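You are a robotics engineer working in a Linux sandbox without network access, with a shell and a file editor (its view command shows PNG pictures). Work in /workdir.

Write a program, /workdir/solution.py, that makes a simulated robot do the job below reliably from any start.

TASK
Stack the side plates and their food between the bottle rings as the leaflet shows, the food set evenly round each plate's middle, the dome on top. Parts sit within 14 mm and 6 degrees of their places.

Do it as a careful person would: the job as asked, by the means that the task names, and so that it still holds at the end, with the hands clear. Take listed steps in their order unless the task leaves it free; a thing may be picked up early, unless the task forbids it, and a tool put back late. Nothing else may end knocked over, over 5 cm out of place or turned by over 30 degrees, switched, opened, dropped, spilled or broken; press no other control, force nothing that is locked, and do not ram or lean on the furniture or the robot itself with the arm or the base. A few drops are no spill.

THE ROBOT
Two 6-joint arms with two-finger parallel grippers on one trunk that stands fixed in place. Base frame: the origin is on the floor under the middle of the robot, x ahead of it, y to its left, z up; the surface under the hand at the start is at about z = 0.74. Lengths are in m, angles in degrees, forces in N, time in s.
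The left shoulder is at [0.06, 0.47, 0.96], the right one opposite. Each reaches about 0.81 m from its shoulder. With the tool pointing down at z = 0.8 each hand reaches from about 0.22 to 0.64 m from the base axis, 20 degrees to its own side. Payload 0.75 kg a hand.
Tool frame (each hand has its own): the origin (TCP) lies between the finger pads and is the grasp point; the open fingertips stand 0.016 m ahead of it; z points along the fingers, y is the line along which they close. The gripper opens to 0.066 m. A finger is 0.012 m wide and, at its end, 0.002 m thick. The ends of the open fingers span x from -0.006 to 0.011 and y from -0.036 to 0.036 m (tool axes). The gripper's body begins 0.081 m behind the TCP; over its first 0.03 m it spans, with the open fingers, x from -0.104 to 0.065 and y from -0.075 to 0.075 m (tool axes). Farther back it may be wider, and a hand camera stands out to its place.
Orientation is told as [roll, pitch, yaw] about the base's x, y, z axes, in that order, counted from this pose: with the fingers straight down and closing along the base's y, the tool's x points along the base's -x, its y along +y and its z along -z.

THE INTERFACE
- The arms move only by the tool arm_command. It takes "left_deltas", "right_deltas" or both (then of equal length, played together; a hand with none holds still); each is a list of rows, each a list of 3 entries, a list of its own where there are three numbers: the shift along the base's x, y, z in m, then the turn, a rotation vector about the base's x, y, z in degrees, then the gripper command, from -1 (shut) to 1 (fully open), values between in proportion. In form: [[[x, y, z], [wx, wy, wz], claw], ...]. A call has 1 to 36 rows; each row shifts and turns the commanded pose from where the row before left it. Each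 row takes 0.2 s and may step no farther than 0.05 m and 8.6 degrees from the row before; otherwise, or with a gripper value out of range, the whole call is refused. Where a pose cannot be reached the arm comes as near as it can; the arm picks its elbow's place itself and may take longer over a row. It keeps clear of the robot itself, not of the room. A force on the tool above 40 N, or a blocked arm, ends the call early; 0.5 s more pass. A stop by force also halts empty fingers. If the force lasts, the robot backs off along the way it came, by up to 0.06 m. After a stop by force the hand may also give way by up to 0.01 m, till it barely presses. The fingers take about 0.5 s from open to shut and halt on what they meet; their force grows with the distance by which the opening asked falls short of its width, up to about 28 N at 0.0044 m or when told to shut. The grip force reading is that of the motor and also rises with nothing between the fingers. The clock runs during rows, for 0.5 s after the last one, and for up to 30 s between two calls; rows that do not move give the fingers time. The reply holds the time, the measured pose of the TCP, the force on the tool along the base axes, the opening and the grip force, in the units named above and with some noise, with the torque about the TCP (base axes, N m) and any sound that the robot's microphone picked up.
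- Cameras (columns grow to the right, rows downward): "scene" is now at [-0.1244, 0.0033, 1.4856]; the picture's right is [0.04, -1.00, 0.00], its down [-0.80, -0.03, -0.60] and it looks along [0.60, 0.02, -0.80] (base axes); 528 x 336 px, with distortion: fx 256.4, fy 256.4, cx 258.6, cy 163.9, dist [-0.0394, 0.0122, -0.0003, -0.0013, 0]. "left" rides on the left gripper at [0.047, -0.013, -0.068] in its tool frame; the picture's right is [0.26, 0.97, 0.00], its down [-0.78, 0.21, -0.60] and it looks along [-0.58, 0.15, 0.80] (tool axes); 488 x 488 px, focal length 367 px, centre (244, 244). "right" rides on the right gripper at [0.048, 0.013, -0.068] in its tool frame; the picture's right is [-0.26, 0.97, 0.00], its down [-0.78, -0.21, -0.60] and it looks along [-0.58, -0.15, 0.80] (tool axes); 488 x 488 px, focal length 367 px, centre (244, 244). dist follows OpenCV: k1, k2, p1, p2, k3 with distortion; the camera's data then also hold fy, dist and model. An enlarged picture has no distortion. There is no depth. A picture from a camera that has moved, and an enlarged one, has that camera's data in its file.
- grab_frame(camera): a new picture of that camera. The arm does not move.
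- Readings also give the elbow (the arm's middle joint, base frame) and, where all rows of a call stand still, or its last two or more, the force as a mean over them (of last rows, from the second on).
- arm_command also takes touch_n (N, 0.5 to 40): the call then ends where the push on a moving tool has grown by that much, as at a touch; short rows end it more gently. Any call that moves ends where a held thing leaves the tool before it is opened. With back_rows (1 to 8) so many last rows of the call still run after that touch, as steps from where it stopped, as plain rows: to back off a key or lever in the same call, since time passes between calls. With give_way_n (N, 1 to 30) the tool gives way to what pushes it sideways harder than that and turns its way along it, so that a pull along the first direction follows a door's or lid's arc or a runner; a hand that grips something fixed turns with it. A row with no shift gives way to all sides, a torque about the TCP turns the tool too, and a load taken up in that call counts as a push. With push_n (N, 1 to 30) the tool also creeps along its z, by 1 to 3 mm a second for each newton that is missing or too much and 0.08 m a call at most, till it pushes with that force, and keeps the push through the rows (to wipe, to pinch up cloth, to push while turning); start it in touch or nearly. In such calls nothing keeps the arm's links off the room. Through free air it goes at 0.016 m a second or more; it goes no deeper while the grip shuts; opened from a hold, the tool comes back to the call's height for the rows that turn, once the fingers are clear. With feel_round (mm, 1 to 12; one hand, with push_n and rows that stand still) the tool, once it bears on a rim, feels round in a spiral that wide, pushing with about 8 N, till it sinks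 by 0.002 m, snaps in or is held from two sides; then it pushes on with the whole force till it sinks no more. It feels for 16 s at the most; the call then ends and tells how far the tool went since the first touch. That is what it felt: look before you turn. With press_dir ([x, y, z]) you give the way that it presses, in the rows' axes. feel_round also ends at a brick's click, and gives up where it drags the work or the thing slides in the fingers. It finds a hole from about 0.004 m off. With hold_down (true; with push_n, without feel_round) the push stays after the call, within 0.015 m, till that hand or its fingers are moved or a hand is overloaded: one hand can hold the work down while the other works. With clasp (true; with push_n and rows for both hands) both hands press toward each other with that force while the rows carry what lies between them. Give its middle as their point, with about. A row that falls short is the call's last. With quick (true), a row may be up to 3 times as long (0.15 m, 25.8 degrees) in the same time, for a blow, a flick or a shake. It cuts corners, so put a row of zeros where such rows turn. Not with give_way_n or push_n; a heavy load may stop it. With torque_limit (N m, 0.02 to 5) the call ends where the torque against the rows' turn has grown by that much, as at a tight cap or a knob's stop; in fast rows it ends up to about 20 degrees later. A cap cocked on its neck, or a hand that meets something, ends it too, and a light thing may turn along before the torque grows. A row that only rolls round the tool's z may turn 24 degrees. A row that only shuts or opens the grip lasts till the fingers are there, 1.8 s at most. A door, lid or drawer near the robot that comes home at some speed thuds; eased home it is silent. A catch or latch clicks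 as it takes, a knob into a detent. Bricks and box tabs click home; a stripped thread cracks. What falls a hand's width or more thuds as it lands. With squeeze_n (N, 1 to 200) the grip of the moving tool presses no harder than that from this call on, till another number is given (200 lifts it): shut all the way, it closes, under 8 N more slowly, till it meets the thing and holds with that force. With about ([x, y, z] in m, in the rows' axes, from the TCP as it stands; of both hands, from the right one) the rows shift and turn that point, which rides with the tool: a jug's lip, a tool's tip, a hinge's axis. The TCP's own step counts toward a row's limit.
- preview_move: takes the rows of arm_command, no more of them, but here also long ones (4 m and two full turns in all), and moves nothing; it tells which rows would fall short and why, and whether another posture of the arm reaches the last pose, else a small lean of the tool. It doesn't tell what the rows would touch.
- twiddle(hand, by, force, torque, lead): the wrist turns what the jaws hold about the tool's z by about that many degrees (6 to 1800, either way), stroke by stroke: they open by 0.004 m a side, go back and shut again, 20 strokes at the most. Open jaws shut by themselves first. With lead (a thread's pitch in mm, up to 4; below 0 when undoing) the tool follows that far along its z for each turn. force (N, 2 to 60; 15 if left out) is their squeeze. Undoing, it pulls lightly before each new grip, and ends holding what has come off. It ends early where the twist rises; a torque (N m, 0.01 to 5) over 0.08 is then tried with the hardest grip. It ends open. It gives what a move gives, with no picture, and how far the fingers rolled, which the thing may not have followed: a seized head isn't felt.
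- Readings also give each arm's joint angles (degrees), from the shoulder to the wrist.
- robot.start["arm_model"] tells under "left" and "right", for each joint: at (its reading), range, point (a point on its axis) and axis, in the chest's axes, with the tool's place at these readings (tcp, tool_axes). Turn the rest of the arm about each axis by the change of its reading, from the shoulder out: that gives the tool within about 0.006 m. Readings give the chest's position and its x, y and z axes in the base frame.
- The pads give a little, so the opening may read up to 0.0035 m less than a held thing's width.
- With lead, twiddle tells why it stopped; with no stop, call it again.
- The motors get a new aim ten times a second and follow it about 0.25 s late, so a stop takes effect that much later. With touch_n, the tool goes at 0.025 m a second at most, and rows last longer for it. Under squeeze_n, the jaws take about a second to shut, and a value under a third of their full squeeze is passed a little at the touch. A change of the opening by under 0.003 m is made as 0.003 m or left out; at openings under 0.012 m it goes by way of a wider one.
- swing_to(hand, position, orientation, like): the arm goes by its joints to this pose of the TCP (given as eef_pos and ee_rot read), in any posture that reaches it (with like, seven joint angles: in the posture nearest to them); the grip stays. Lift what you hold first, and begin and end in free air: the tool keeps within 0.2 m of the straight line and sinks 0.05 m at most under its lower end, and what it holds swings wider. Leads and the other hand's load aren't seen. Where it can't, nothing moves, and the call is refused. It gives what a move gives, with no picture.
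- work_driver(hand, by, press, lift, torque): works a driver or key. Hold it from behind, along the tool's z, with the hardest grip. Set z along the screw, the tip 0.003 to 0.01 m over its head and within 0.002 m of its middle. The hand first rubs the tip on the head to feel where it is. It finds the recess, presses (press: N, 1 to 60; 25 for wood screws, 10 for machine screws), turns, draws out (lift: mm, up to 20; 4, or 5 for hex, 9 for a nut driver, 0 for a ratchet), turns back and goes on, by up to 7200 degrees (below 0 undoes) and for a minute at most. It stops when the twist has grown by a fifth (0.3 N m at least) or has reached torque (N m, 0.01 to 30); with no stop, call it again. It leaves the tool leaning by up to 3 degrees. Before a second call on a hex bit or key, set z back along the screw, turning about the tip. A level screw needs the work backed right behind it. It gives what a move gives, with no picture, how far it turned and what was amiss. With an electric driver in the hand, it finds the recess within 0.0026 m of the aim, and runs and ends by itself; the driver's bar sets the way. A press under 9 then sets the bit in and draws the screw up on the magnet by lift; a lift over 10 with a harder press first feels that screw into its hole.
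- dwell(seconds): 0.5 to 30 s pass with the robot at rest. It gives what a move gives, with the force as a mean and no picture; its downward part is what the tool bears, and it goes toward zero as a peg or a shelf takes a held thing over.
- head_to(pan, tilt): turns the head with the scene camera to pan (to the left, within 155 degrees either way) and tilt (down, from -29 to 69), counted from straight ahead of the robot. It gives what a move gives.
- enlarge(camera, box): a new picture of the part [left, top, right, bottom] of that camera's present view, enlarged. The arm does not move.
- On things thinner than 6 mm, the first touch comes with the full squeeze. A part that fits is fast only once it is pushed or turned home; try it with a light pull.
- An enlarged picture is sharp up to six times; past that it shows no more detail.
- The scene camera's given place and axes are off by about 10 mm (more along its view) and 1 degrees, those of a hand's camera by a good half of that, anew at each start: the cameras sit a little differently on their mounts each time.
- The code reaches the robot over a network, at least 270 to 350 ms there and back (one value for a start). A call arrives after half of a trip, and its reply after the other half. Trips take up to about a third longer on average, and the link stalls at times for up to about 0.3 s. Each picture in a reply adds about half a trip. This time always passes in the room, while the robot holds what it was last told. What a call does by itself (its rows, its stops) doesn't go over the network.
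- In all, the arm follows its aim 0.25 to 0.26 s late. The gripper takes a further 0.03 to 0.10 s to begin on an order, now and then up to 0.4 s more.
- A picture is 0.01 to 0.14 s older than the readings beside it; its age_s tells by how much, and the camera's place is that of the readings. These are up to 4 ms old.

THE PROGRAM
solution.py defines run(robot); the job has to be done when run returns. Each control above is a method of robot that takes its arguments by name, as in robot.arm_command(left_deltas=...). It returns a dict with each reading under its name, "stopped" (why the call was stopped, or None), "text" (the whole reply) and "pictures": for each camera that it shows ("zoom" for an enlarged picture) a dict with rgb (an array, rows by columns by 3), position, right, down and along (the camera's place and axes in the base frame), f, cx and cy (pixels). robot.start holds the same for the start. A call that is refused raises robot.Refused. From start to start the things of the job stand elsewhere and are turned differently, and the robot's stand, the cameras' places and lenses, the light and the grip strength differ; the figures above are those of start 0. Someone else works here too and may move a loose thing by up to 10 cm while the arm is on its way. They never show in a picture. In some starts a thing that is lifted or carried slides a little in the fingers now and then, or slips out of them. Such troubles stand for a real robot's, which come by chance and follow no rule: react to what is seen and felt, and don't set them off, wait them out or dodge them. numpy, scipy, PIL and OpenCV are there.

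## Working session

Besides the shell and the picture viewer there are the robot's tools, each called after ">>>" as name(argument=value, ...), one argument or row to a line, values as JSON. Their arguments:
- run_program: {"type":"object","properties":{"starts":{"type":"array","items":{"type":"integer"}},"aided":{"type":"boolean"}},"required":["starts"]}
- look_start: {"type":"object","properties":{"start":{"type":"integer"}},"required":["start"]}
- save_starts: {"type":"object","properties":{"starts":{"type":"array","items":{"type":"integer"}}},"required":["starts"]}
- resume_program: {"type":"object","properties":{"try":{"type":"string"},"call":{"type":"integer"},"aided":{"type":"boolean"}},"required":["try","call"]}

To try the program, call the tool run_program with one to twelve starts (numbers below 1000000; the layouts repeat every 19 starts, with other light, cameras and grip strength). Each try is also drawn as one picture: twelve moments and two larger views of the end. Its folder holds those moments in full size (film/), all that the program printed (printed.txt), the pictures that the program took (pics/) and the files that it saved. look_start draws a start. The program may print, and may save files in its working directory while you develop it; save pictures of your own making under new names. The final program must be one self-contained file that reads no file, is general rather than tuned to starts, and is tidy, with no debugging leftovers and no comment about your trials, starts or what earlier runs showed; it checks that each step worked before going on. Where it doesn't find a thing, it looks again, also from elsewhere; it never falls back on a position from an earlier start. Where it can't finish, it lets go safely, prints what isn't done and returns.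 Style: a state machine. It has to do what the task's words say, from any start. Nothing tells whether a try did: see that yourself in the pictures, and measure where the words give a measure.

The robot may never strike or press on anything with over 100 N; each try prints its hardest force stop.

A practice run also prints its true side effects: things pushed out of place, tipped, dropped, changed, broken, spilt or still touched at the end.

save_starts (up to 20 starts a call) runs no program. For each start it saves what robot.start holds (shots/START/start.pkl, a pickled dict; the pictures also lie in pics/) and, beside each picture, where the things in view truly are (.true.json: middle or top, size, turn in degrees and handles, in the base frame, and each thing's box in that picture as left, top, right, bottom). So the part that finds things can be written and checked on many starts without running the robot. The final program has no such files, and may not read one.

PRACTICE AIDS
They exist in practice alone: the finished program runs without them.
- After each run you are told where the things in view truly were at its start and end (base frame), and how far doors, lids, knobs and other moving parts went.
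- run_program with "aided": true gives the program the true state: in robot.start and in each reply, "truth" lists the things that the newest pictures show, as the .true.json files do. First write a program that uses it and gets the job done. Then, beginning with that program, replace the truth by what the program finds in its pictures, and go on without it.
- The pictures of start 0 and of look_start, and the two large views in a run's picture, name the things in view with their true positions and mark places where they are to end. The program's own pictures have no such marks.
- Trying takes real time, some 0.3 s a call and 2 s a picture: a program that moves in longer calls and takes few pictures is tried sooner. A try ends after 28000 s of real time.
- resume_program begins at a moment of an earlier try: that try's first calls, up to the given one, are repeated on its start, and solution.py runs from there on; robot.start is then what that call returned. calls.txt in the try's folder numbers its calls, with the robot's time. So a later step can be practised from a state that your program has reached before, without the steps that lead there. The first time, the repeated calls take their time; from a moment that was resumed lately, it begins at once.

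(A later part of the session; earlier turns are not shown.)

```bash
cd /workdir; cat src/p1* src/p2* src/p3*
```

```text
"""Builds the leaflet's plate stack: plates, food, bottle rings and the dome.

Things are found by fitting their outlines to the pictures. The same fit calibrates the
cameras and the soft arms. A state machine then moves one part at a time, looking before
each grasp and each release, and checking afterwards where the part has come to rest.
Lengths are in metres, angles in radians, and a pose is a 4 x 4 matrix in the base frame.
"""
import copy
import enum
import itertools
from dataclasses import dataclass, field

import cv2
import numpy as np
from scipy.spatial.transform import Rotation

cv2.setNumThreads(1)

MM = 1e-3
DEG = np.pi / 180
TABLE_Z = 0.74
X, Y, Z = np.eye(3)
DOWN = np.diag([-1.0, 1.0, -1.0])


# ---------------------------------------------------------------- geometry

def rotation(vector):
    return cv2.Rodrigues(np.asarray(vector, float))[0]


def pose(position=(0, 0, 0), axes=np.eye(3)):
    matrix = np.eye(4)
    matrix[:3, :3] = axes
    matrix[:3, 3] = position
    return matrix


def turn(vector):
    return pose(axes=rotation(vector))


def inverse(frame):
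    return np.linalg.inv(frame)


def apply(frame, points):
    """The points as placed by one frame, or by each of an array of frames."""
    return points @ np.swapaxes(frame[..., :3, :3], -1, -2) + frame[..., None, :3, 3]


def nudged(frame, twist):
    """The frame shifted by twist[:3] and turned about its own origin by twist[3:]."""
    return pose(frame[:3, 3] + twist[:3], rotation(twist[3:]) @ frame[:3, :3])


def shifted(frame, shift):
    return pose(shift) @ frame


def twist_between(start, end):
    spin = Rotation.from_matrix(end[:3, :3] @ start[:3, :3].T).as_rotvec()
    return np.r_[end[:3, 3] - start[:3, 3], spin]


def deviation(frame, goal):
    """The greater of the shift between two poses and of their turn on a lever of 0.1 m."""
    twist = twist_between(frame, goal)
    return max(np.linalg.norm(twist[:3]), 0.1 * np.linalg.norm(twist[3:]))


def twist_about(point, axes=np.eye(3)):
    """Maps a twist about a point, in the given axes, to one about the base frame's origin."""
    matrix = np.kron(np.eye(2), axes)
    matrix[:3, 3:] = np.cross(point, axes.T).T
    return matrix


def heading(frame):
    return np.arctan2(frame[1, 0], frame[0, 0])


def tilt(frame):
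    return np.arccos(np.clip(frame[2, 2], -1, 1))


def wrapped(angle, period=2 * np.pi):
    return (angle + period / 2) % period - period / 2


def unit(vectors):
    return vectors / (np.linalg.norm(vectors, axis=-1, keepdims=True) + 1e-12)


def span(limit, step):
    count = int(limit / step + 1e-6)
    return np.arange(-count, count + 1) * step


def square_grid(limit, step, first=X, second=Y):
    a, b = np.meshgrid(span(limit, step), span(limit, step))
    return np.outer(a, first) + np.outer(b, second)


def spaced(path, step):
    """Evenly spaced points on a polyline, and the index of the segment that each lies on."""
    run = np.r_[0, np.cumsum(np.linalg.norm(np.diff(path, axis=0), axis=1))]
    at = np.arange(step / 2, run[-1], step)
    points = np.column_stack([np.interp(at, run, axis) for axis in path.T])
    return points, np.searchsorted(run, at) - 1


def rounded_box(half_x, half_y, corner, z):
    """A closed level outline, anticlockwise from above; a circle if all three sizes agree."""
    quarters = []
    for index, (sx, sy) in enumerate([(1, 1), (-1, 1), (-1, -1), (1, -1)]):
        angle = (index + np.linspace(0, 1, 46)) * np.pi / 2
        quarters.append(np.c_[sx * (half_x - corner) + corner * np.cos(angle),
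                              sy * (half_y - corner) + corner * np.sin(angle), np.full(46, z)])
    return np.vstack(quarters + [quarters[0][:1]])


def circle(radius, z):
    return rounded_box(radius, radius, radius, z)


def loft(outlines, step):
    """Points on the skin that joins successive outlines with equally many corners."""
    points = []
    for lower, upper in zip(outlines[:-1], outlines[1:]):
        count = int(np.linalg.norm(upper - lower, axis=1).max() / step) + 2
        points += [spaced(lower + share * (upper - lower), step)[0]
                   for share in np.linspace(0, 1, count)]
    return np.vstack(points)


# ---------------------------------------------------------------- the robot's model

UPPER_ARM = np.array([0.0596, 0.0, 0.3])
FOREARM = 0.3
WRIST_TO_TCP = 0.1997
FULL_OPENING = 0.066
JOINT_LOW = np.array([-170, -100, 20, -170, 8, -172]) * DEG
JOINT_HIGH = np.array([170, 67, 165, 170, 122, 172]) * DEG
JOINT_PLAY = np.array([0.25, 0.65, 0.25, 0.05, 0.05, 0.25]) * DEG


def slab(z, x_from, x_to, y_from, y_to):
    corners = [(x_from, y_from), (x_to, y_from), (x_to, y_to), (x_from, y_to), (x_from, y_from)]
    return np.array([(x, y, z) for x, y in corners]) * MM


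FINGERTIP = [slab(16, -4, 9, 0, 2.5), slab(0, -9, 12.5, 0, 8), slab(-20, -15, 17, 0, 17)]
FINGER_ROOT = [FINGERTIP[-1], slab(-52, -27, 32, 0, 29), slab(-75, -27, 32, 0, 29)]
GRIPPER_BODY = [[slab(-75, -24, 32, -75, 75), slab(-105, -24, 32, -75, 75)],
                [slab(-68, 44, 66, -28, 28), slab(-100, 30, 66, -28, 28)],
                [slab(-95, -104, -20, -28, 28), slab(-148, -104, -20, -28, 28)],
                [slab(-105, -40, 40, -45, 45), slab(-235, -40, 40, -45, 45)]]


def both_fingers(points, opening):
    outward = points + Y * opening / 2
    return [outward, outward * [1, -1, 1]]


class Head:
    """The scene camera, with the error of the pose that it reports."""

    SPREAD = np.r_[[8 * MM] * 3, [0.8 * DEG] * 3]

    def __init__(self):
        self.offset = np.zeros(6)

    def camera(self, view):
        return nudged(view.told, self.offset)

    def jacobian(self, view):
        return twist_about(view.told[:3, 3])


class Arm:
    """One arm: its kinematics, and the errors between its readings and where it truly is."""

    JOINTS, BASE, MOUNT = slice(0, 6), slice(6, 12), slice(12, 18)
    SPREAD = np.r_[[1.5 * DEG] * 6, [4 * MM] * 3, [0.5 * DEG] * 3,
                   5 * MM, 4 * MM, 7 * MM, [0.6 * DEG] * 3]

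    def __init__(self, name, side):
        self.name = name
        self.side = side
        self.shoulder = np.array([0.06, 0.47 * side, 0.96])
        self.offset = np.zeros(18)
        self.joints = None
        self.opening = FULL_OPENING
        self.mount = None
        self.claw = 1.0
        self.aim = None
        self.in_step = False
        self.sag = np.zeros(6)
        self.play = np.zeros(6)

    def chain(self, joints):
        """Points on the joints' axes, those axes, and the tool's pose, as the robot reckons."""
        frame, points, axes = pose(self.shoulder), [], []
        links = [0 * Z, UPPER_ARM, FOREARM * Z, 0 * Z, 0 * Z, WRIST_TO_TCP * Z]
        for angle, axis, link in zip(joints, [Z, Y, Y, Z, Y, Z], links):
            points.append(frame[:3, 3])
            axes.append(frame[:3, :3] @ axis)
            frame = frame @ turn(angle * axis) @ pose(link)
        return np.array(points), np.array(axes), frame

    def reading(self, joints):
        return self.chain(joints)[2]

    def solve(self, tools):
        """Joint angles for one or many tool poses as the robot reckons; NaN out of reach."""
        wrist = tools[..., :3, 3] - WRIST_TO_TCP * tools[..., :3, 2] - self.shoulder
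        pan = np.arctan2(wrist[..., 1], wrist[..., 0])
        upper, crook = np.linalg.norm(UPPER_ARM), np.arctan2(UPPER_ARM[0], UPPER_ARM[2])
        cosine = ((wrist ** 2).sum(-1) - upper ** 2 - FOREARM ** 2) / (2 * upper * FOREARM)
        bend = np.arccos(np.where(np.abs(cosine) < 1, cosine, np.nan))
        lift = (np.arctan2(np.hypot(wrist[..., 0], wrist[..., 1]), wrist[..., 2])
                - np.arctan2(FOREARM * np.sin(bend), upper + FOREARM * np.cos(bend)))
        slope = lift + bend
        ahead = np.stack([np.sin(slope) * np.cos(pan), np.sin(slope) * np.sin(pan),
                          np.cos(slope)], -1)
        aside = np.stack([-np.sin(pan), np.cos(pan), 0 * pan], -1)
        hand = np.stack([np.cross(aside, ahead), aside, ahead], -2) @ tools[..., :3, :3]
        return np.stack([pan, lift - crook, bend + crook,
                         np.arctan2(hand[..., 1, 2], hand[..., 0, 2]),
                         np.arccos(np.clip(hand[..., 2, 2], -1, 1)),
                         np.arctan2(hand[..., 2, 1], -hand[..., 2, 0])], -1)

    def refine(self, reading):
        """Makes the joint readings finer by the tool's pose as the robot reckons it."""
        joints = self.solve(reading)
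        if np.abs(joints - self.joints).max() < 2 * DEG:
            self.joints = joints

    def base_error(self):
        return nudged(pose(self.shoulder), self.offset[self.BASE]) @ pose(-self.shoulder)

    def tool_at(self, joints):
        """Where the tool truly is at these joint readings."""
        return self.base_error() @ self.reading(joints + self.offset[self.JOINTS])

    @property
    def tool(self):
        return self.tool_at(self.joints)

    def joints_for(self, tools):
        """The joint readings at which the tool truly has these poses."""
        return self.solve(inverse(self.base_error()) @ tools) - self.offset[self.JOINTS]

    def camera(self, view):
        """The hand camera's true pose; in the tool's frame for a view without joint angles."""
        mounted = nudged(view.told, self.offset[self.MOUNT])
        return mounted if view.joints is None else self.tool_at(view.joints) @ mounted

    def slope(self, joints, mount):
        """How the hand's camera moves with each of the offsets."""
        columns, tool = np.zeros((6, 18)), np.eye(4)
        if joints is not None:
            points, axes, tool = self.chain(joints + self.offset[self.JOINTS])
            columns[:, self.JOINTS] = np.c_[np.cross(points, axes), axes].T
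            columns[:, self.BASE] = twist_about(self.shoulder)
        columns[:, self.MOUNT] = twist_about((tool @ mount)[:3, 3], tool[:3, :3])
        return columns

    def jacobian(self, view):
        return self.slope(view.joints, view.told)

    def blocks(self):
        """Convex sets of points that together enclose the arm as it stands."""
        parts = [np.vstack(part) for part in GRIPPER_BODY]
        parts += both_fingers(np.vstack(FINGERTIP + FINGER_ROOT[:2]), self.opening)
        parts += both_fingers(np.vstack(FINGER_ROOT[1:]), self.opening)
        tool = self.tool
        shoulder, elbow, wrist = self.chain(self.joints)[0][1:4]
        cube = np.array(list(itertools.product([-0.04, 0.04], repeat=3)))
        links = [np.vstack([a + cube, b + cube]) for a, b in [(shoulder, elbow), (elbow, wrist)]]
        return [apply(tool, part) for part in parts] + links


# ---------------------------------------------------------------- the things' shapes

@dataclass
class Rim:
    """A curve that shows as an edge, where all the faces with these `normals` are in sight."""
    cue: str
    points: np.ndarray
    tangents: np.ndarray
    normals: list


def rim(cue, path, step=6 * MM, normals=()):
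    points, segments = spaced(path, step)
    return Rim(cue, points, unit(np.diff(path, axis=0))[segments],
               [np.broadcast_to(each, path.shape)[segments] for each in normals])


@dataclass
class Hull:
    """A convex body whose silhouette shows as an edge; cut faces lack the `peel`'s normals."""
    cue: str
    points: np.ndarray
    peel: np.ndarray = None


@dataclass(eq=False, repr=False)
class Shape:
    """What is known of a kind of thing, in a frame at its middle with z up when it rests.

    `topples` are the turns to the other ways in which it can lie. It is clear below `opaque`.
    """
    name: str
    skin: np.ndarray
    symmetry: int
    rims: list = field(default_factory=list)
    hull: Hull = None
    topples: tuple = ()
    opaque: float = -1.0

    def __post_init__(self):
        self.rest = -self.skin[:, 2].min()
        self.radius = np.hypot(self.skin[:, 0], self.skin[:, 1]).max()


PLATE_FLOOR = 0.006
BOARD_HEIGHT = 0.010


def bottle_outline(z, scale=1.0):
    return rounded_box(0.0643 * scale, 0.0643 * scale, 0.035 * scale, z)


def plate_shape(name):
    floor = PLATE_FLOOR - 0.010
    profile = [(0.001, floor), (0.082, floor), (0.092, 0.010), (0.0955, 0.010), (0.084, -0.010),
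               (0.05, -0.010)]
    skin = loft([circle(r, z) for r, z in profile], 2 * MM)
    return Shape(name, skin, 0, [rim('cool', circle(0.0955, 0.0095))])


def ring_shape():
    skin = loft([bottle_outline(-0.03), bottle_outline(0.03)], 2 * MM)
    rims = [rim('line', bottle_outline(z)) for z in (-0.029, 0.029)]
    return Shape('bottle ring', skin, 4, rims, opaque=1.0)


def dome_shape():
    outlines = [bottle_outline(-0.052), bottle_outline(-0.018), bottle_outline(0.006, 0.8),
                circle(0.0205, 0.032), circle(0.0205, 0.052), circle(0.001, 0.052)]
    rims = [rim('line', bottle_outline(-0.051)), rim('cool', circle(0.0205, 0.0515), 4 * MM)]
    return Shape('dome', loft(outlines, 2 * MM), 4, rims, opaque=0.032)


def board_shape():
    outlines = [rounded_box(0.13, 0.0625, 0.002, z) for z in (-0.005, 0.005)]
    skin = loft(outlines + [rounded_box(0.069, 0.0015, 0.001, 0.005)], 2 * MM)
    return Shape('board', skin, 2, [rim('light', outlines[1], 8 * MM)])


def apple_shape():
    """A wedge that lies on one cut face, with its peel toward +y."""
    core, wedge = np.array([0, -15.2, -13.5]) * MM, 69 * DEG
    angle = np.linspace(0, np.pi, 21)
    crease = np.c_[np.r_[25, 28.2 * np.cos(angle), -25], np.r_[2, 9 + 20 * np.sin(angle), 2],
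                   np.zeros(23)] * MM
    outward = unit((crease - 9 * MM * Y) * [1, 2, 0])
    turns = [rotation(part * X) for part in np.linspace(0, wedge, 9)]
    arcs, peel = [core + crease @ each.T for each in turns], [outward @ each.T for each in turns]
    skin = loft([arcs[0] * X + core] + arcs + [arcs[-1] * X + core], 1.5 * MM)
    rims = [rim('yellow', arcs[0], 3 * MM, [peel[0], -Z]),
            rim('yellow', arcs[-1][::-1], 3 * MM, [peel[-1][::-1], turns[-1] @ Z])]
    return Shape('apple piece', skin, 1, rims, Hull('yellow', np.vstack(arcs), np.vstack(peel)),
                 (-(np.pi + wedge) / 2 * X,))


def brownie_shape():
    outlines = [rounded_box(0.0225 - inset, 0.017 - inset, 0.002, z)[::8]
                for inset, z in [(0.001, -0.013), (0, -0.0115), (0, 0.0115), (0.001, 0.013)]]
    lids = [outlines[end] * [0.3, 0.02, 1] for end in (0, -1)]
    return Shape('brownie', loft(lids[:1] + outlines + lids[1:], 1.5 * MM), 2, [],
                 Hull('brown', np.vstack(outlines)), (np.pi / 2 * X, np.pi / 2 * Y))


def pepper_shape():
    """A flattened cone with its stalk toward +x."""
    angle = np.linspace(0, 2 * np.pi, 25)
    profile = [(-30, 2.6), (-27, 6.4), (-14, 10.5), (0, 13), (13.4, 13.6), (18.6, 12), (21.8, 8),
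               (22, 2.5), (30, 2)]
    hoops = [np.c_[np.full(25, x), wide * np.cos(angle),
                   0.08 * x + 0.83 * wide * np.sin(angle)] * MM for x, wide in profile]
    return Shape('pepper', loft(hoops, 1.5 * MM), 1, [], Hull('red', np.vstack(hoops[:-2])))


def finger_shape():
    edge = np.array([[17.1, 56.3, -30], [8.7, 33.2, 15.7], [-3.5, 33.2, 15.7], [-3.5, 34.2, 15.7],
                     [-14.1, 36.4, -20]]) * MM
    paths = [edge, edge[::-1] * [1, -1, 1]]
    return Shape('open fingers', edge, 1, [rim('dark', path, 3 * MM) for path in paths])


NAVY, BLUE, PATTERNED = PLATES = [plate_shape(colour + ' plate')
                                  for colour in ('navy', 'pale blue', 'patterned')]
APPLE, BROWNIE, PEPPER = FOOD = [apple_shape(), brownie_shape(), pepper_shape()]
RING, DOME, BOARD, FINGERS = ring_shape(), dome_shape(), board_shape(), finger_shape()


class Thing:
    """A thing and its believed pose: a first guess, and a fitted offset in the pivot's frame."""

    def __init__(self, shape, frame, pivot=None):
        self.shape = shape
        self.place(frame, pivot)
        self.score = self.visible = self.merit = 0.0
        self.doubtful = self.seen_close = False
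        self.usual_score = 1.0

    def place(self, frame, pivot=None):
        self.pivot = pose(frame[:3, 3]) if pivot is None else pivot
        self.guess = inverse(self.pivot) @ frame
        self.offset = np.zeros(6)

    @property
    def pose(self):
        return self.pivot @ nudged(np.eye(4), self.offset) @ self.guess

    @property
    def centre(self):
        return self.pose[:3, 3]

    def skin(self, stride=1):
        return apply(self.pose, self.shape.skin[::stride])

    def jacobian(self, view):
        return twist_about((self.pivot @ pose(self.offset[:3]))[:3, 3], self.pivot[:3, :3])
```

```bash
cd /workdir; cat src/p4*
```

```text
# ---------------------------------------------------------------- fitting outlines to pictures

# Each cue turns colour into a value that is high on the thing, with the least edge that counts.
CUES = {
    'cool': (lambda r, g, b: b - r, 3.5),
    'line': (lambda r, g, b: np.minimum(np.minimum(r, g), b), 3.0),
    'yellow': (lambda r, g, b: 100 * (g - b) / (g + b + 20), 2.5),
    'flesh': (lambda r, g, b: 60 * np.log(g + 10) + 60 * (g - b) / (g + b + 20), 2.5),
    'dark': (lambda r, g, b: -60 * np.log(g + 10), 3.5),
    'red': (lambda r, g, b: 100 * (r - g) / (r + g + 20), 3.0),
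    'brown': (lambda r, g, b: 200 * (r - g) / (r + g + 20) - 100 * (g - b) / (g + b + 20)
              - 30 * np.log(g + 10), 4.0),
    'light': (lambda r, g, b: 60 * np.log(g + 10), 1.5),
    'warm': (lambda r, g, b: 100 * (r - b) / (r + b + 20), 3.0),
}
RIM_WIDTH = 0.9 * MM
WAYS = 16


def camera_pose(picture):
    axes = np.column_stack([picture['right'], picture['down'], picture['along']])
    return pose(picture['position'], Rotation.from_matrix(axes).as_matrix())


class View:
    """A picture with the camera that took it. `offset` is this picture's own small error."""

    def __init__(self, picture, rig, joints=None):
        self.rgb = np.ascontiguousarray(picture['rgb'], np.uint8)
        self.focal = picture['f']
        self.middle = np.array([picture['cx'], picture['cy']]) - 0.5
        self.told = camera_pose(picture)
        self.rig = rig
        self.joints = joints
        if joints is not None:
            self.told = inverse(rig.reading(joints)) @ self.told
        self.offset = np.zeros(6)
        self.clear = np.ones(self.rgb.shape[:2], np.uint8)
        self.cache = {}
        self.refresh()

    def refresh(self):
        self.camera = nudged(self.rig.camera(self), self.offset)

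    def jacobian(self, view):
        return twist_about(self.camera[:3, 3])

    def depth(self, points):
        return (points - self.camera[:3, 3]) @ self.camera[:3, 2]

    def project(self, points):
        local = (points - self.camera[:3, 3]) @ self.camera[:3, :3]
        return self.middle + self.focal * local[..., :2] / np.maximum(local[..., 2:], 0.01)

    def on_level(self, pixels, z):
        """Where the rays through these pixels meet the level plane at height z."""
        rays = np.c_[(pixels - self.middle) / self.focal, np.ones(len(pixels))]
        rays = rays @ self.camera[:3, :3].T
        return self.camera[:3, 3] + rays * (z - self.camera[2, 3]) / rays[:, 2:]

    def sees(self, points):
        column, row = np.rint(self.project(points)).astype(int).T
        rows, columns = self.clear.shape
        inside = (row >= 0) & (row < rows) & (column >= 0) & (column < columns)
        return inside & (self.clear[row % rows, column % columns] > 0) & (self.depth(points) > 0.02)

    def cover(self, mask, points, value, margin):
        """Paints the outline of a convex set of points, grown by `margin` pixels."""
        points = points[self.depth(points) > 0.008]
        if len(points) > 2:
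            hull = cv2.convexHull(np.clip(self.project(points), -9e3, 9e3).astype(np.int32))
            cv2.fillConvexPoly(mask, hull, value)
            cv2.polylines(mask, [hull], True, value, 2 * margin + 1)

    def cue(self, name):
        return CUES[name][0](*(channel.astype(np.float32) for channel in cv2.split(self.rgb)))

    def features(self, name, zoom):
        """Slopes of a cue, or curvatures for thin lines, in % of its least edge."""
        blur = max(1.0, round(2 * zoom * (RIM_WIDTH if name == 'line' else 0.3 * MM)) / 2)
        if (name, blur) not in self.cache:
            image = cv2.GaussianBlur(self.cue(name), (0, 0), blur) / CUES[name][1]
            if name == 'line':
                orders, gain = [(2, 0), (1, 1), (0, 2)], -blur ** 2 / 4
            else:
                orders, gain = [(1, 0), (0, 1)], np.sqrt(blur) / 8
            self.cache[name, blur] = np.dstack(
                [cv2.Sobel(image, cv2.CV_32F, *order, scale=100 * gain).astype(np.int16)
                 for order in orders])
        return self.cache[name, blur]

    def thick_edges(self, name, zoom, step):
        """For each way that an edge may face, how well one shows within half a step, in %."""
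        radius = max(1, round(0.5 * step * zoom))
        if (name, radius, 'thick') not in self.cache:
            features = self.features(name, zoom).astype(np.float32)
            scale = 100 * self.clear / np.hypot(np.linalg.norm(features, axis=2), 150)
            layers = []
            for angle in np.arange(WAYS) * 2 * np.pi / WAYS:
                weights = weights_across(features, np.array([[np.cos(angle), np.sin(angle)]]))
                layer = cv2.dilate((features @ weights[0] * scale).astype(np.float32),
                                   np.ones((2 * radius + 1,) * 2, np.uint8))
                layer -= cv2.blur(layer, (10 * radius + 1,) * 2)
                layers.append(np.pad(layer[1:-1, 1:-1], 1).clip(-100, 100).astype(np.int8))
            self.cache[name, radius, 'thick'] = np.array(layers)
        return self.cache[name, radius, 'thick']


def sample(image, pixels, border=None):
    """The image's values at an array of pixels; `border` is the value outside it."""
    grid = pixels.astype(np.float32).reshape(len(pixels), -1, 2)
    mode = cv2.BORDER_REPLICATE if border is None else cv2.BORDER_CONSTANT
    values = cv2.remap(image, grid, None, cv2.INTER_LINEAR, None, mode, border or 0)
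    return values.reshape(pixels.shape[:-1] + image.shape[2:])


def facing(view, points, normals):
    return (unit(view.camera[:3, 3] - points) * normals).sum(1)


def silhouette(view, hull, frame):
    """A convex body's edge as cue, points and tangents, with that of cut faces apart."""
    corners = apply(frame, hull.points)
    order = cv2.convexHull(view.project(corners).astype(np.float32), clockwise=True,
                           returnPoints=False).ravel()
    order = np.r_[order, order[0]]
    points, segments = spaced(corners[order], 3 * MM)
    sides = np.diff(corners[order], axis=0)[segments]
    if hull.peel is None:
        return [(hull.cue, points, sides)]
    hidden = facing(view, corners[order], hull.peel[order] @ frame[:3, :3].T) < -0.15
    cut = hidden[segments] | hidden[segments + 1] | (np.linalg.norm(sides, axis=1) > 0.02)
    return [(hull.cue, points[~cut], sides[~cut]), ('flesh', points[cut], sides[cut])]


def outline(view, shape, frame):
    """The outline in parts: cue, points, and their normals in the picture, toward the thing."""
    parts = silhouette(view, shape.hull, frame) if shape.hull else []
    for curve in shape.rims:
        points, shown = apply(frame, curve.points), np.ones(len(curve.points), bool)
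        for normals in curve.normals:
            shown &= facing(view, points, normals @ frame[:3, :3].T) > 0.1
        parts.append((curve.cue, points[shown], curve.tangents[shown] @ frame[:3, :3].T))
    return [(cue, points, unit(view.project(points + unit(tangents) * 1e-4)
                               - view.project(points))[:, ::-1] * [1, -1])
            for cue, points, tangents in parts if len(points)]


def weights_across(features, normals):
    """The weights that give the features' response along each of these normals."""
    nx, ny = normals.T
    weights = normals if features.shape[-1] == 2 else np.c_[nx * nx, 2 * nx * ny, ny * ny]
    return weights.astype(np.float32)


class Edges:
    """The picture's edge strength along the normals of a thing's outline in one view."""

    def __init__(self, view, thing, blur):
        self.total = self.count = 0
        strengths, slopes = [], []
        zoom = view.focal / max(view.depth(thing.centre), 0.06)
        self.width = max(1.5, blur * zoom)
        self.steps = span(2.5 * self.width + 2, 0.7).astype(np.float32)
        for cue, points, normals in outline(view, thing.shape, thing.pose):
            self.total += len(points)
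            seen = view.sees(points)
            if not seen.any():
                continue
            points, normals = points[seen], normals[seen]
            pixels = view.project(points)
            track = pixels[:, None] + self.steps[:, None] * normals[:, None]
            features = sample(view.features(cue, zoom), track) / np.float32(100)
            strength = np.einsum('psk,pk->ps', features, weights_across(features, normals))
            strengths.append(np.clip(strength, 0, 7) * sample(view.clear, track, 0))
            local = np.c_[normals * view.focal, -((pixels - view.middle) * normals).sum(1)]
            push = local @ view.camera[:3, :3].T / view.depth(points)[:, None]
            slopes.append(np.c_[push, np.cross(points, push)])
        if strengths:
            self.strength, self.slope = np.vstack(strengths), np.vstack(slopes)
            self.count = len(self.slope)

    def match(self, twist):
        """For each point, how surely an edge lies near it after this twist, and where."""
        gap = (self.steps - (self.slope @ twist)[:, None]) / self.width
        weight = self.strength ** 2 * np.exp(-0.5 * gap ** 2)
        peak = weight.max(1)
        trust = peak / (peak + 1) * np.exp(-0.25 * gap[np.arange(self.count), weight.argmax(1)] ** 2)
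        return trust, weight @ self.steps / (weight.sum(1) + 1e-9)

    def normal_equations(self, twist):
        trust, shift = self.match(twist)
        weighted = self.slope.T * trust / self.width ** 2
        return weighted @ self.slope, weighted @ shift


def blurs(widest):
    """The shrinking search widths of a fit that starts about this far off."""
    return list(np.geomspace(widest, 0.8 * MM, 2 + int(2 * np.log2(widest / MM)))) + [0.8 * MM]


def adjust(pairs, spreads, widest):
    """Moves things and cameras till the outlines lie on the edges in each (view, thing) pair.

    `spreads` maps whatever may move to how far its offset is expected to stray from zero.
    """
    ends = np.cumsum([len(spread) for spread in spreads.values()])
    slots = {owner: slice(end - len(spreads[owner]), end) for owner, end in zip(spreads, ends)}
    prior = np.concatenate(list(spreads.values())) ** -2.0
    views = list(dict.fromkeys(view for view, _ in pairs))
    for blur in blurs(widest):
        rigs = {view: view.rig.jacobian(view) for view in views if view.rig in slots}
        terms = []
        for view, thing in pairs:
            edges = Edges(view, thing, blur)
            if edges.count:
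                chain = np.zeros((6, len(prior)))
                if thing in slots:
                    chain[:, slots[thing]] = thing.jacobian(view)
                if view in slots:
                    chain[:, slots[view]] = -view.jacobian(view)
                if view in rigs:
                    chain[:, slots[view.rig]] = -rigs[view]
                terms.append((edges, chain))
        pull = -prior * np.concatenate([owner.offset for owner in slots])
        step = np.zeros(len(prior))
        for _ in range(3):
            matrix, vector = np.diag(prior), pull.copy()
            for edges, chain in terms:
                a, b = edges.normal_equations(chain @ step)
                matrix += chain.T @ a @ chain
                vector += chain.T @ b
            step = np.linalg.solve(matrix, vector)
        for owner, slot in slots.items():
            owner.offset = owner.offset + step[slot]
        for view in views:
            if view in slots or view in rigs:
                view.refresh()


def agreement(views, thing):
    """The share of the visible outline that lies on edges, and the share that is visible."""
    found = count = 0.0
    visible = 0.0
    for view in views:
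        edges = Edges(view, thing, 1.0 * MM)
        if edges.count:
            found += edges.match(np.zeros(6))[0].sum()
            count += edges.count
            visible = max(visible, edges.count / edges.total)
    return found / (count + 2), visible


def sweep(view, placed, shifts, step):
    """How well the outlines of these (shape, pose) pairs lie on edges after each shift."""
    score, count = np.zeros(len(shifts), np.float32), 1
    rows, columns = view.clear.shape
    shifts = (shifts @ view.camera[:3, :3]).T.astype(np.float32)
    middle = (view.middle + 0.5).astype(np.float32)
    for shape, frame in placed:
        zoom = view.focal / max(view.depth(frame[:3, 3]), 0.06)
        for cue, points, normals in outline(view, shape, frame):
            count += len(points)
            edges = view.thick_edges(cue, zoom, step)
            ways = np.rint(np.arctan2(normals[:, 1], normals[:, 0]) * WAYS / (2 * np.pi)) % WAYS
            local = apply(inverse(view.camera), points).astype(np.float32)
            for part in np.array_split(np.arange(len(local)), 1 + len(local) * len(score) // 100000):
                x, y, z = local[part].T[..., None] + shifts[:, None]
                scale = view.focal / np.maximum(z, 0.01)
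                column = (x * scale + middle[0]).clip(0, columns - 1).astype(np.int32)
                row = (y * scale + middle[1]).clip(0, rows - 1).astype(np.int32)
                way = ways[part, None].astype(np.int32)
                score += edges.take((way * rows + row) * columns + column).sum(0)
    return score / (100 * count)
```

```bash
cd /workdir; cat src/p5*
```

```text
# ---------------------------------------------------------------- finding things

CELL = 2 * MM
MAP_CORNER = np.array([0.0, -1.1])
MAP_SHAPE = (560, 1100)
FLOOR, WALL = 0.0, 2.0
SURE = {**dict.fromkeys(PLATES + [RING, DOME], 0.55), **dict.fromkeys(FOOD, 0.6), BOARD: 0.45}
LEVEL = np.r_[0.03, 0.03, 0.3 * MM, 0.1 * DEG, 0.1 * DEG, 20 * DEG]
UNMOVED = np.r_[[0.5 * MM] * 3, [0.1 * DEG] * 3]
LOOSE = np.r_[0.03, 0.03, 4 * MM, 15 * DEG, 15 * DEG, 20 * DEG]


def cell_centres():
    return (np.dstack(np.indices(MAP_SHAPE)) + 0.5) * CELL + MAP_CORNER


class Ground:
    """A map of how high the table and whatever stands on it reach."""

    def __init__(self, heights):
        self.grown = {0: heights}

    @staticmethod
    def cells(points):
        index = ((points[..., :2] - MAP_CORNER) / CELL).astype(int)
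        return index[..., 0].clip(0, MAP_SHAPE[0] - 1), index[..., 1].clip(0, MAP_SHAPE[1] - 1)

    def bearing(self, things):
        heights = self.grown[0].copy()
        for thing in things:
            skin = thing.skin()
            np.maximum.at(heights, self.cells(skin), skin[:, 2])
        return Ground(cv2.morphologyEx(heights, cv2.MORPH_CLOSE, np.ones((2, 2), np.uint8)))

    def height(self, points, margin=0):
        """The greatest height within `margin` of each point."""
        cells = round(margin / CELL)
        if cells not in self.grown:
            disc = cv2.getStructuringElement(cv2.MORPH_ELLIPSE, (2 * cells + 1,) * 2)
            self.grown[cells] = cv2.dilate(self.grown[0], disc)
        return self.grown[cells][self.cells(points)]

    def gap(self, points, margin):
        return (points[..., 2] - self.height(points, margin)).min(-1, initial=np.inf)

    def landings(self, shape, axes, places):
        """The places, at the heights where a thing with these axes meets the ground there."""
        skin = shape.skin[::len(shape.skin) // (40 if shape in FOOD else 150)] @ axes.T
        under = self.height(places[:, None] + skin * [0.85, 0.85, 0], 0 if shape in FOOD else CELL)
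        return np.c_[places[:, :2], (under - skin[:, 2]).max(1)]

    def supports(self, shape, frame):
        """The heights on which a level thing might lie here, the likeliest first."""
        under = self.height(apply(frame, shape.skin[::7]))
        heights = []
        shares = [50, 20, 80] if shape in FOOD else [99, 50]
        for z in np.percentile(under, shares, method='nearest'):
            if FLOOR < z < WALL and all(abs(z - other) > 3 * MM for other in heights):
                heights.append(z)
        return heights or [TABLE_Z]


def top_view(pictures, head, cell=1.25 * MM):
    """Joins pictures of the scene camera into one that looks straight down from its place."""
    position = np.asarray(pictures[0]['position'])
    near, far, side = 0.14, 1.1, 1.05
    size = round((far - near) / cell), round(2 * side / cell)
    view = View({'rgb': np.zeros(size + (3,), np.uint8), 'f': (position[2] - TABLE_Z) / cell,
                 'cx': (side - position[1]) / cell, 'cy': (far - position[0]) / cell,
                 'position': position, 'right': -Y, 'down': -X, 'along': -Z}, head)
    corners = square_grid(0.3, 0.3)[[0, 2, 6, 8]] + [0.5, 0, TABLE_Z]
    view.clear[:] = 0
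    for picture in pictures:
        part = View(picture, head)
        warp = cv2.getPerspectiveTransform(*(np.float32(each.project(corners)) for each in (part, view)))
        seen = cv2.warpPerspective(np.pad(part.clear[2:-2, 2:-2], 2), warp, size[::-1]) > 0
        view.rgb[seen] = cv2.warpPerspective(part.rgb, warp, size[::-1])[seen]
        view.clear[seen] = 1
    view.rgb[view.clear == 0] = np.median(view.rgb[view.clear > 0], axis=0)
    return view


def table_colour(view, cue):
    """The value of a cue on the bare table, taken from the region in front of the robot."""
    points = square_grid(0.2, 0.01, X, 3 * Y) + [0.52, 0, TABLE_Z]
    pixels = view.project(points[view.sees(points)])
    return np.median(sample(view.cue(cue), pixels) if len(pixels) > 50 else view.cue(cue))


def map_table(view, things=None):
    """The fixed ground: the table's top, with whatever lies round it counted as a wall.

    Given the things that are known, any other large one on the table is a wall too.
    """
    warmth = cv2.GaussianBlur(view.cue('warm'), (0, 0), 2)
    wood, grey = table_colour(view, 'warm'), np.percentile(warmth[view.clear > 0], 15)
    bare = ((warmth > grey + 0.4 * (wood - grey)) & (view.clear > 0)).astype(np.uint8)
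    for thing in things or []:
        view.cover(bare, thing.skin(5), 1, 10)
    places = np.dstack([cell_centres(), np.full(MAP_SHAPE, TABLE_Z)])
    bare = cv2.morphologyEx(sample(bare, view.project(places), 0), cv2.MORPH_OPEN, np.ones((9, 9)))
    _, labels, stats, _ = cv2.connectedComponentsWithStats(bare)
    bare = (labels == 1 + stats[1:, cv2.CC_STAT_AREA].argmax()).astype(np.uint8)
    top = cv2.fillConvexPoly(np.zeros_like(bare), cv2.convexHull(cv2.findNonZero(bare)), 1)
    front = np.flatnonzero(top.mean(1) > 0.5 * top.mean(1).max())[0] + 25
    heights = np.where(top, TABLE_Z, WALL).astype(np.float32)
    heights[:front][(top[:front] == 0) & (top[front:front + 100].max(0) > 0)] = FLOOR
    if things:
        heights[cv2.morphologyEx(top & ~bare, cv2.MORPH_OPEN, np.ones((35, 35))) > 0] = WALL
    return Ground(heights)


def turns_of(shape, step):
    if not shape.symmetry:
        return [0.0]
    period = 2 * np.pi / shape.symmetry
    return np.linspace(0, period, round(period / step), endpoint=False)


def attitudes(shape):
    """The axes with which a thing may lie: food on any side, the rest level or leaning."""
    if shape in FOOD:
        return [rotation(yaw * Z) @ rotation(topple)
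                for topple in (0 * X, *shape.topples) for yaw in turns_of(shape, 12 * DEG)]
    leans = [rotation(way * Z) @ X * angle * DEG
             for angle in (9, 21) for way in np.arange(8) * np.pi / 4]
    return [rotation(lean) @ rotation(yaw * Z)
            for lean in [0 * X] + leans for yaw in turns_of(shape, 9 * DEG)]


def lying_flat(shape, frame):
    """The nearest axes with which the thing lies flat."""
    ups = [frame[:3, :3] @ rotation(topple)[2] for topple in (0 * X, *shape.topples)]
    up = max(ups, key=lambda up: up[2])
    return rotation(unit(np.cross(up, Z)) * np.arccos(np.clip(up[2], -1, 1))) @ frame[:3, :3]


def is_toppled(thing):
    return lying_flat(thing.shape, thing.pose)[2, 2] < 0.9


def laid(shape, place, axes, support):
    """The pose at this place in which a thing with these axes reaches down to `support`."""
    return pose([place[0], place[1], support - (shape.skin @ axes[2]).min()], axes)


def level_pose(shape, place, yaw, support):
    return laid(shape, place, rotation(yaw * Z), support)


def fitted(shape, frame, views, spread, widest=5 * MM, pivot=None):
    thing = Thing(shape, frame, pivot)
    adjust([(view, thing) for view in views], {thing: spread}, widest)
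    thing.place(thing.pose)
    thing.score, thing.visible = agreement(views, thing)
    return thing


def is_sure(thing):
    return thing.score > SURE[thing.shape] and thing.visible > 0.2


def distance(thing, other):
    return np.linalg.norm(thing.centre - other.centre)


def best_rest(shape, frame, views, ground):
    """The best fit near this pose that rests on the ground: flat, unless plainly askew."""
    def weighed(start, spread):
        thing = fitted(shape, start, views, spread)
        skin = apply(thing.pose, shape.skin[::3] * [0.88, 0.88, 1])
        overhang = skin[:, 2].min() - ground.height(thing.centre, 2 * MM) > 4 * MM
        thing.merit = (thing.score * min(1, 0.5 + thing.visible) - 0.05 * is_toppled(thing)
                       - 0.03 * np.clip(abs(ground.gap(skin, 0)) / MM - 2.5, 0, 10)
                       - (0.07 if spread is LOOSE else 0.15 * (overhang and shape in FOOD)))
        return thing

    fits = [weighed(laid(shape, frame[:3, 3], lying_flat(shape, frame), z), LEVEL)
            for z in ground.supports(shape, frame)]
    starts = [max(fits, key=lambda thing: thing.merit).pose, frame]
    for axis in (X, -X, Y, -Y) * (shape in FOOD):
        start = nudged(starts[0], np.r_[0 * X, rotation(heading(frame) * Z) @ axis * 20 * DEG])
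        gap = ground.gap(apply(start, shape.skin[::3]), 0)
        starts.append(shifted(start, -Z * np.clip(gap, -0.015, 0.015)))
    return max(fits + [weighed(start, LOOSE) for start in starts], key=lambda thing: thing.merit)


def locate(shape, centre, views, ground, reach, known=()):
    """The best fit within `reach` of a point, however the thing lies, but not on a known one."""
    def is_new(places):
        gaps = [np.linalg.norm(places - thing.centre, axis=-1) for thing in known]
        return np.min(gaps + [np.ones(places.shape[:-1])], 0) > 0.02

    tile, step = (0.025, 2.5 * MM) if shape in FOOD else (0.05, 5 * MM)
    middles = square_grid(reach, 2 * tile) + centre
    guesses = []
    for middle, axes in itertools.product(middles, attitudes(shape)):
        places = ground.landings(shape, axes, square_grid(tile, step) + middle)
        start = pose(np.r_[middle[:2], places[:, 2].min().clip(TABLE_Z, 1)], axes)
        scores = is_new(places) * sum(
            sweep(view, [(shape, start)], places - start[:3, 3], 1.3 * step) for view in views)
        guesses.append((scores.max(), pose(places[scores.argmax()], axes)))
    guesses.sort(key=lambda guess: -guess[0])
    fits = [fitted(shape, start, views, LOOSE, 2 * step) for _, start in guesses[:6 * len(views)]]
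    fits.sort(key=lambda thing: -thing.score * is_new(thing.centre))
    rests = [best_rest(shape, start, views, ground)
             for start in [guesses[0][1]] + [thing.pose for thing in fits[:len(views)]]]
    best = max(rests, key=lambda thing: thing.merit * is_new(thing.centre))
    best.score *= is_new(best.centre)
    return best


def screened(view, things):
    """The view without the parts that these things cover."""
    view = copy.copy(view)
    view.clear = view.clear.copy()
    for thing in things:
        opaque = thing.shape.skin[::5, 2] > thing.shape.opaque
        view.cover(view.clear, thing.skin(5)[opaque], 0, 2)
    return view


def plate_likeness(view, frame):
    """How much a plate looks like each kind, by the colours on the outer part of its floor."""
    floor = np.vstack([circle(radius, -0.004) for radius in (0.066, 0.072, 0.078)])
    pixels = view.project(apply(frame, floor))
    red, green, blue = sample(view.rgb, pixels).T + 1.0
    dim, middle, bright = np.percentile(green, [15, 50, 85])
    coolness = np.median((blue - red) / (blue + red))
    return {NAVY: 0, BLUE: min(coolness / 0.17, middle / 75) - 1,
            PATTERNED: np.log(bright / (1.8 * dim + 10))}


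def name_plates(view, plates, kinds):
    """Gives each plate the one of these kinds that suits it best."""
    likeness = [plate_likeness(view, plate.pose) for plate in plates]
    best = max(itertools.permutations(kinds, len(plates)),
               key=lambda order: sum(each[kind] for each, kind in zip(likeness, order)))
    for plate, kind in zip(plates, best):
        plate.shape = kind
    return plates


def find_outlines(view, shape, ground, known, count):
    """The likeliest `count` plates, rings, domes or boards on the table that are not yet known."""
    places = square_grid(0.9, 6 * MM) + 0.5 * X
    under = ground.height(places)
    places = places[(FLOOR < under) & (under < WALL) & view.sees(places + TABLE_Z * Z)]
    for thing in known:
        places = places[np.linalg.norm(places[:, :2] - thing.centre[:2], axis=1) > 0.05]
    if not len(places):
        return []
    yaws = turns_of(shape, 0.6 * DEG / shape.radius)
    scores = np.array([sweep(view, [(shape, level_pose(shape, 0 * X, yaw, TABLE_Z))], places, 7 * MM)
                       for yaw in yaws])
    found = []
    for _ in range(count + 3):
        which, where = np.unravel_index(scores.argmax(), scores.shape)
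        start = level_pose(shape, places[where], yaws[which], TABLE_Z)
        found.append(best_rest(shape, start, [view], ground))
        scores[:, np.linalg.norm(places - places[where], axis=1) < 0.06] = -1
    return likeliest(found, count)


def likeliest(things, count):
    things = [thing for thing in things if thing.merit > 0.6 * SURE[thing.shape]]
    return sorted(things, key=lambda thing: -thing.merit)[:count]


def food_likeness(view, shape):
    """A map of how much the colours about each pixel look like this food."""
    yellow, red, brown = (cv2.GaussianBlur(view.cue(cue), (0, 0), 1) - table_colour(view, cue)
                          for cue in ('yellow', 'red', 'brown'))
    likeness = {APPLE: 2 * yellow * (red < 12), PEPPER: red - 15,
                BROWNIE: np.minimum(brown, 40) * (red > -5) * (red < 18)}[shape]
    return np.maximum(likeness, 0).astype(np.float32)


def find_food(view, shape, ground, known, count):
    """The likeliest `count` pieces of a food that are not yet known."""
    view = screened(view, [thing for thing in known if thing.shape in FOOD])
    likeness, found = food_likeness(view, shape), []
    zoom = view.focal / (view.camera[2, 3] - TABLE_Z)
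    for _ in range(count + 8):
        blobs = cv2.GaussianBlur(likeness * view.clear, (0, 0), 7 * MM * zoom)
        _, peak, _, pixel = cv2.minMaxLoc(blobs)
        if peak < 7 or sum(map(is_sure, found)) == count:
            break
        cv2.circle(likeness, pixel, int(0.022 * zoom), 0, -1)
        ray = np.vstack([view.on_level(np.array([pixel]), z)
                         for z in TABLE_Z + np.arange(0.2, 0.013, -2 * MM)])
        under = ground.height(ray)
        place = ray[np.argmax(np.r_[((ray[:, 2] < under + 0.016) & (under < WALL))[:-1], True])]
        if FLOOR < ground.height(place) < WALL:
            found.append(locate(shape, place, [view], ground, 0, known + found))
            view = screened(view, filter(is_sure, found[-1:]))
    return likeliest(found, count)


STOCK = {**dict.fromkeys(PLATES, 1), RING: 2, DOME: 1, BOARD: 1, APPLE: 3, BROWNIE: 2, PEPPER: 2}


def covers(plate, thing):
    return (plate.shape in PLATES and plate.centre[2] > thing.centre[2] + 0.02
            and np.linalg.norm((plate.centre - thing.centre)[:2]) < 0.06)


def may_hide(view, other, thing):
    ranges = [np.linalg.norm(each.centre - view.camera[:3, 3]) for each in (other, thing)]
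    return (other.centre[2] > thing.centre[2] - thing.shape.rest + 8 * MM
            and ranges[0] < ranges[1] + thing.shape.radius)


class Scene:
    """What is believed to stand where. `mirages` were found once, but not there from near."""

    def __init__(self):
        self.table = None
        self.things = []
        self.mirages = []

    def of(self, shape):
        return [thing for thing in self.things if thing.shape is shape]

    def missing(self, shape):
        return STOCK[shape] - len(self.of(shape))

    def besides(self, thing):
        return [other for other in self.things if other is not thing and not other.doubtful]

    def is_covered(self, thing):
        return any(covers(other, thing) for other in self.besides(thing))

    def ground(self, *without):
        return self.table.bearing([thing for thing in self.things if thing not in without])

    def under(self, thing):
        return self.table.bearing([other for other in self.besides(thing)
                                   if other.centre[2] < thing.centre[2] - 4 * MM
                                   or other.shape is BOARD])

    def views_of(self, thing, views):
        """The views without the parts in which other things may hide this one."""
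        return [screened(view, [other for other in self.besides(thing) if may_hide(view, other, thing)])
                for view in views]

    def measure(self, thing, views, reach=None):
        """Fits a thing anew in close views: where it is believed to be, else within `reach`."""
        views, ground = self.views_of(thing, views), self.under(thing)
        fit = best_rest(thing.shape, thing.pose, views, ground)
        if reach and fit.merit < 0.8:
            alike = [other for other in self.besides(thing)
                     if other.shape is thing.shape or {other.shape, thing.shape} <= {*PLATES}]
            fit = max(fit, locate(thing.shape, thing.centre, views, ground, reach, alike),
                      key=lambda thing: thing.merit * is_sure(thing))
        thing.seen_close, thing.doubtful = is_sure(fit), not is_sure(fit)
        if is_sure(fit):
            thing.place(fit.pose)
        return is_sure(fit)

    def check(self, view):
        """Casts doubt on each thing that no longer shows where it is believed to be."""
        for thing in self.things:
            if thing.shape is BOARD or thing.shape in FOOD and self.is_covered(thing):
                continue
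            same = fitted(thing.shape, thing.pose, self.views_of(thing, [view]), UNMOVED, 2 * MM)
            score = same.score - 0.1 * max(distance(same, thing) / MM - 3, 0)
            if same.visible > 0.25 and score < min(0.8 * SURE[thing.shape], thing.usual_score - 0.15):
                thing.doubtful, thing.usual_score = True, score

    def discover(self, view):
        """Searches a view for all that is missing, and gives what it has found."""
        count = len(self.things)
        kinds = [shape for shape in PLATES if self.missing(shape)]
        if kinds:
            plates = find_outlines(view, NAVY, self.ground(), self.things + self.mirages, len(kinds))
            self.things += name_plates(view, plates, kinds)
        for shape in [RING, DOME, BOARD] + FOOD:
            if self.missing(shape):
                find = find_food if shape in FOOD else find_outlines
                known = [thing for thing in self.things + self.mirages
                         if shape not in FOOD or thing.shape in FOOD]
                view.cache.clear()
                self.things += find(view, shape, self.ground(), known, self.missing(shape))
        view.cache.clear()
        self.things = [thing for thing in self.things if thing.shape is not BOARD or is_sure(thing)]
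        return self.things[count:]
```

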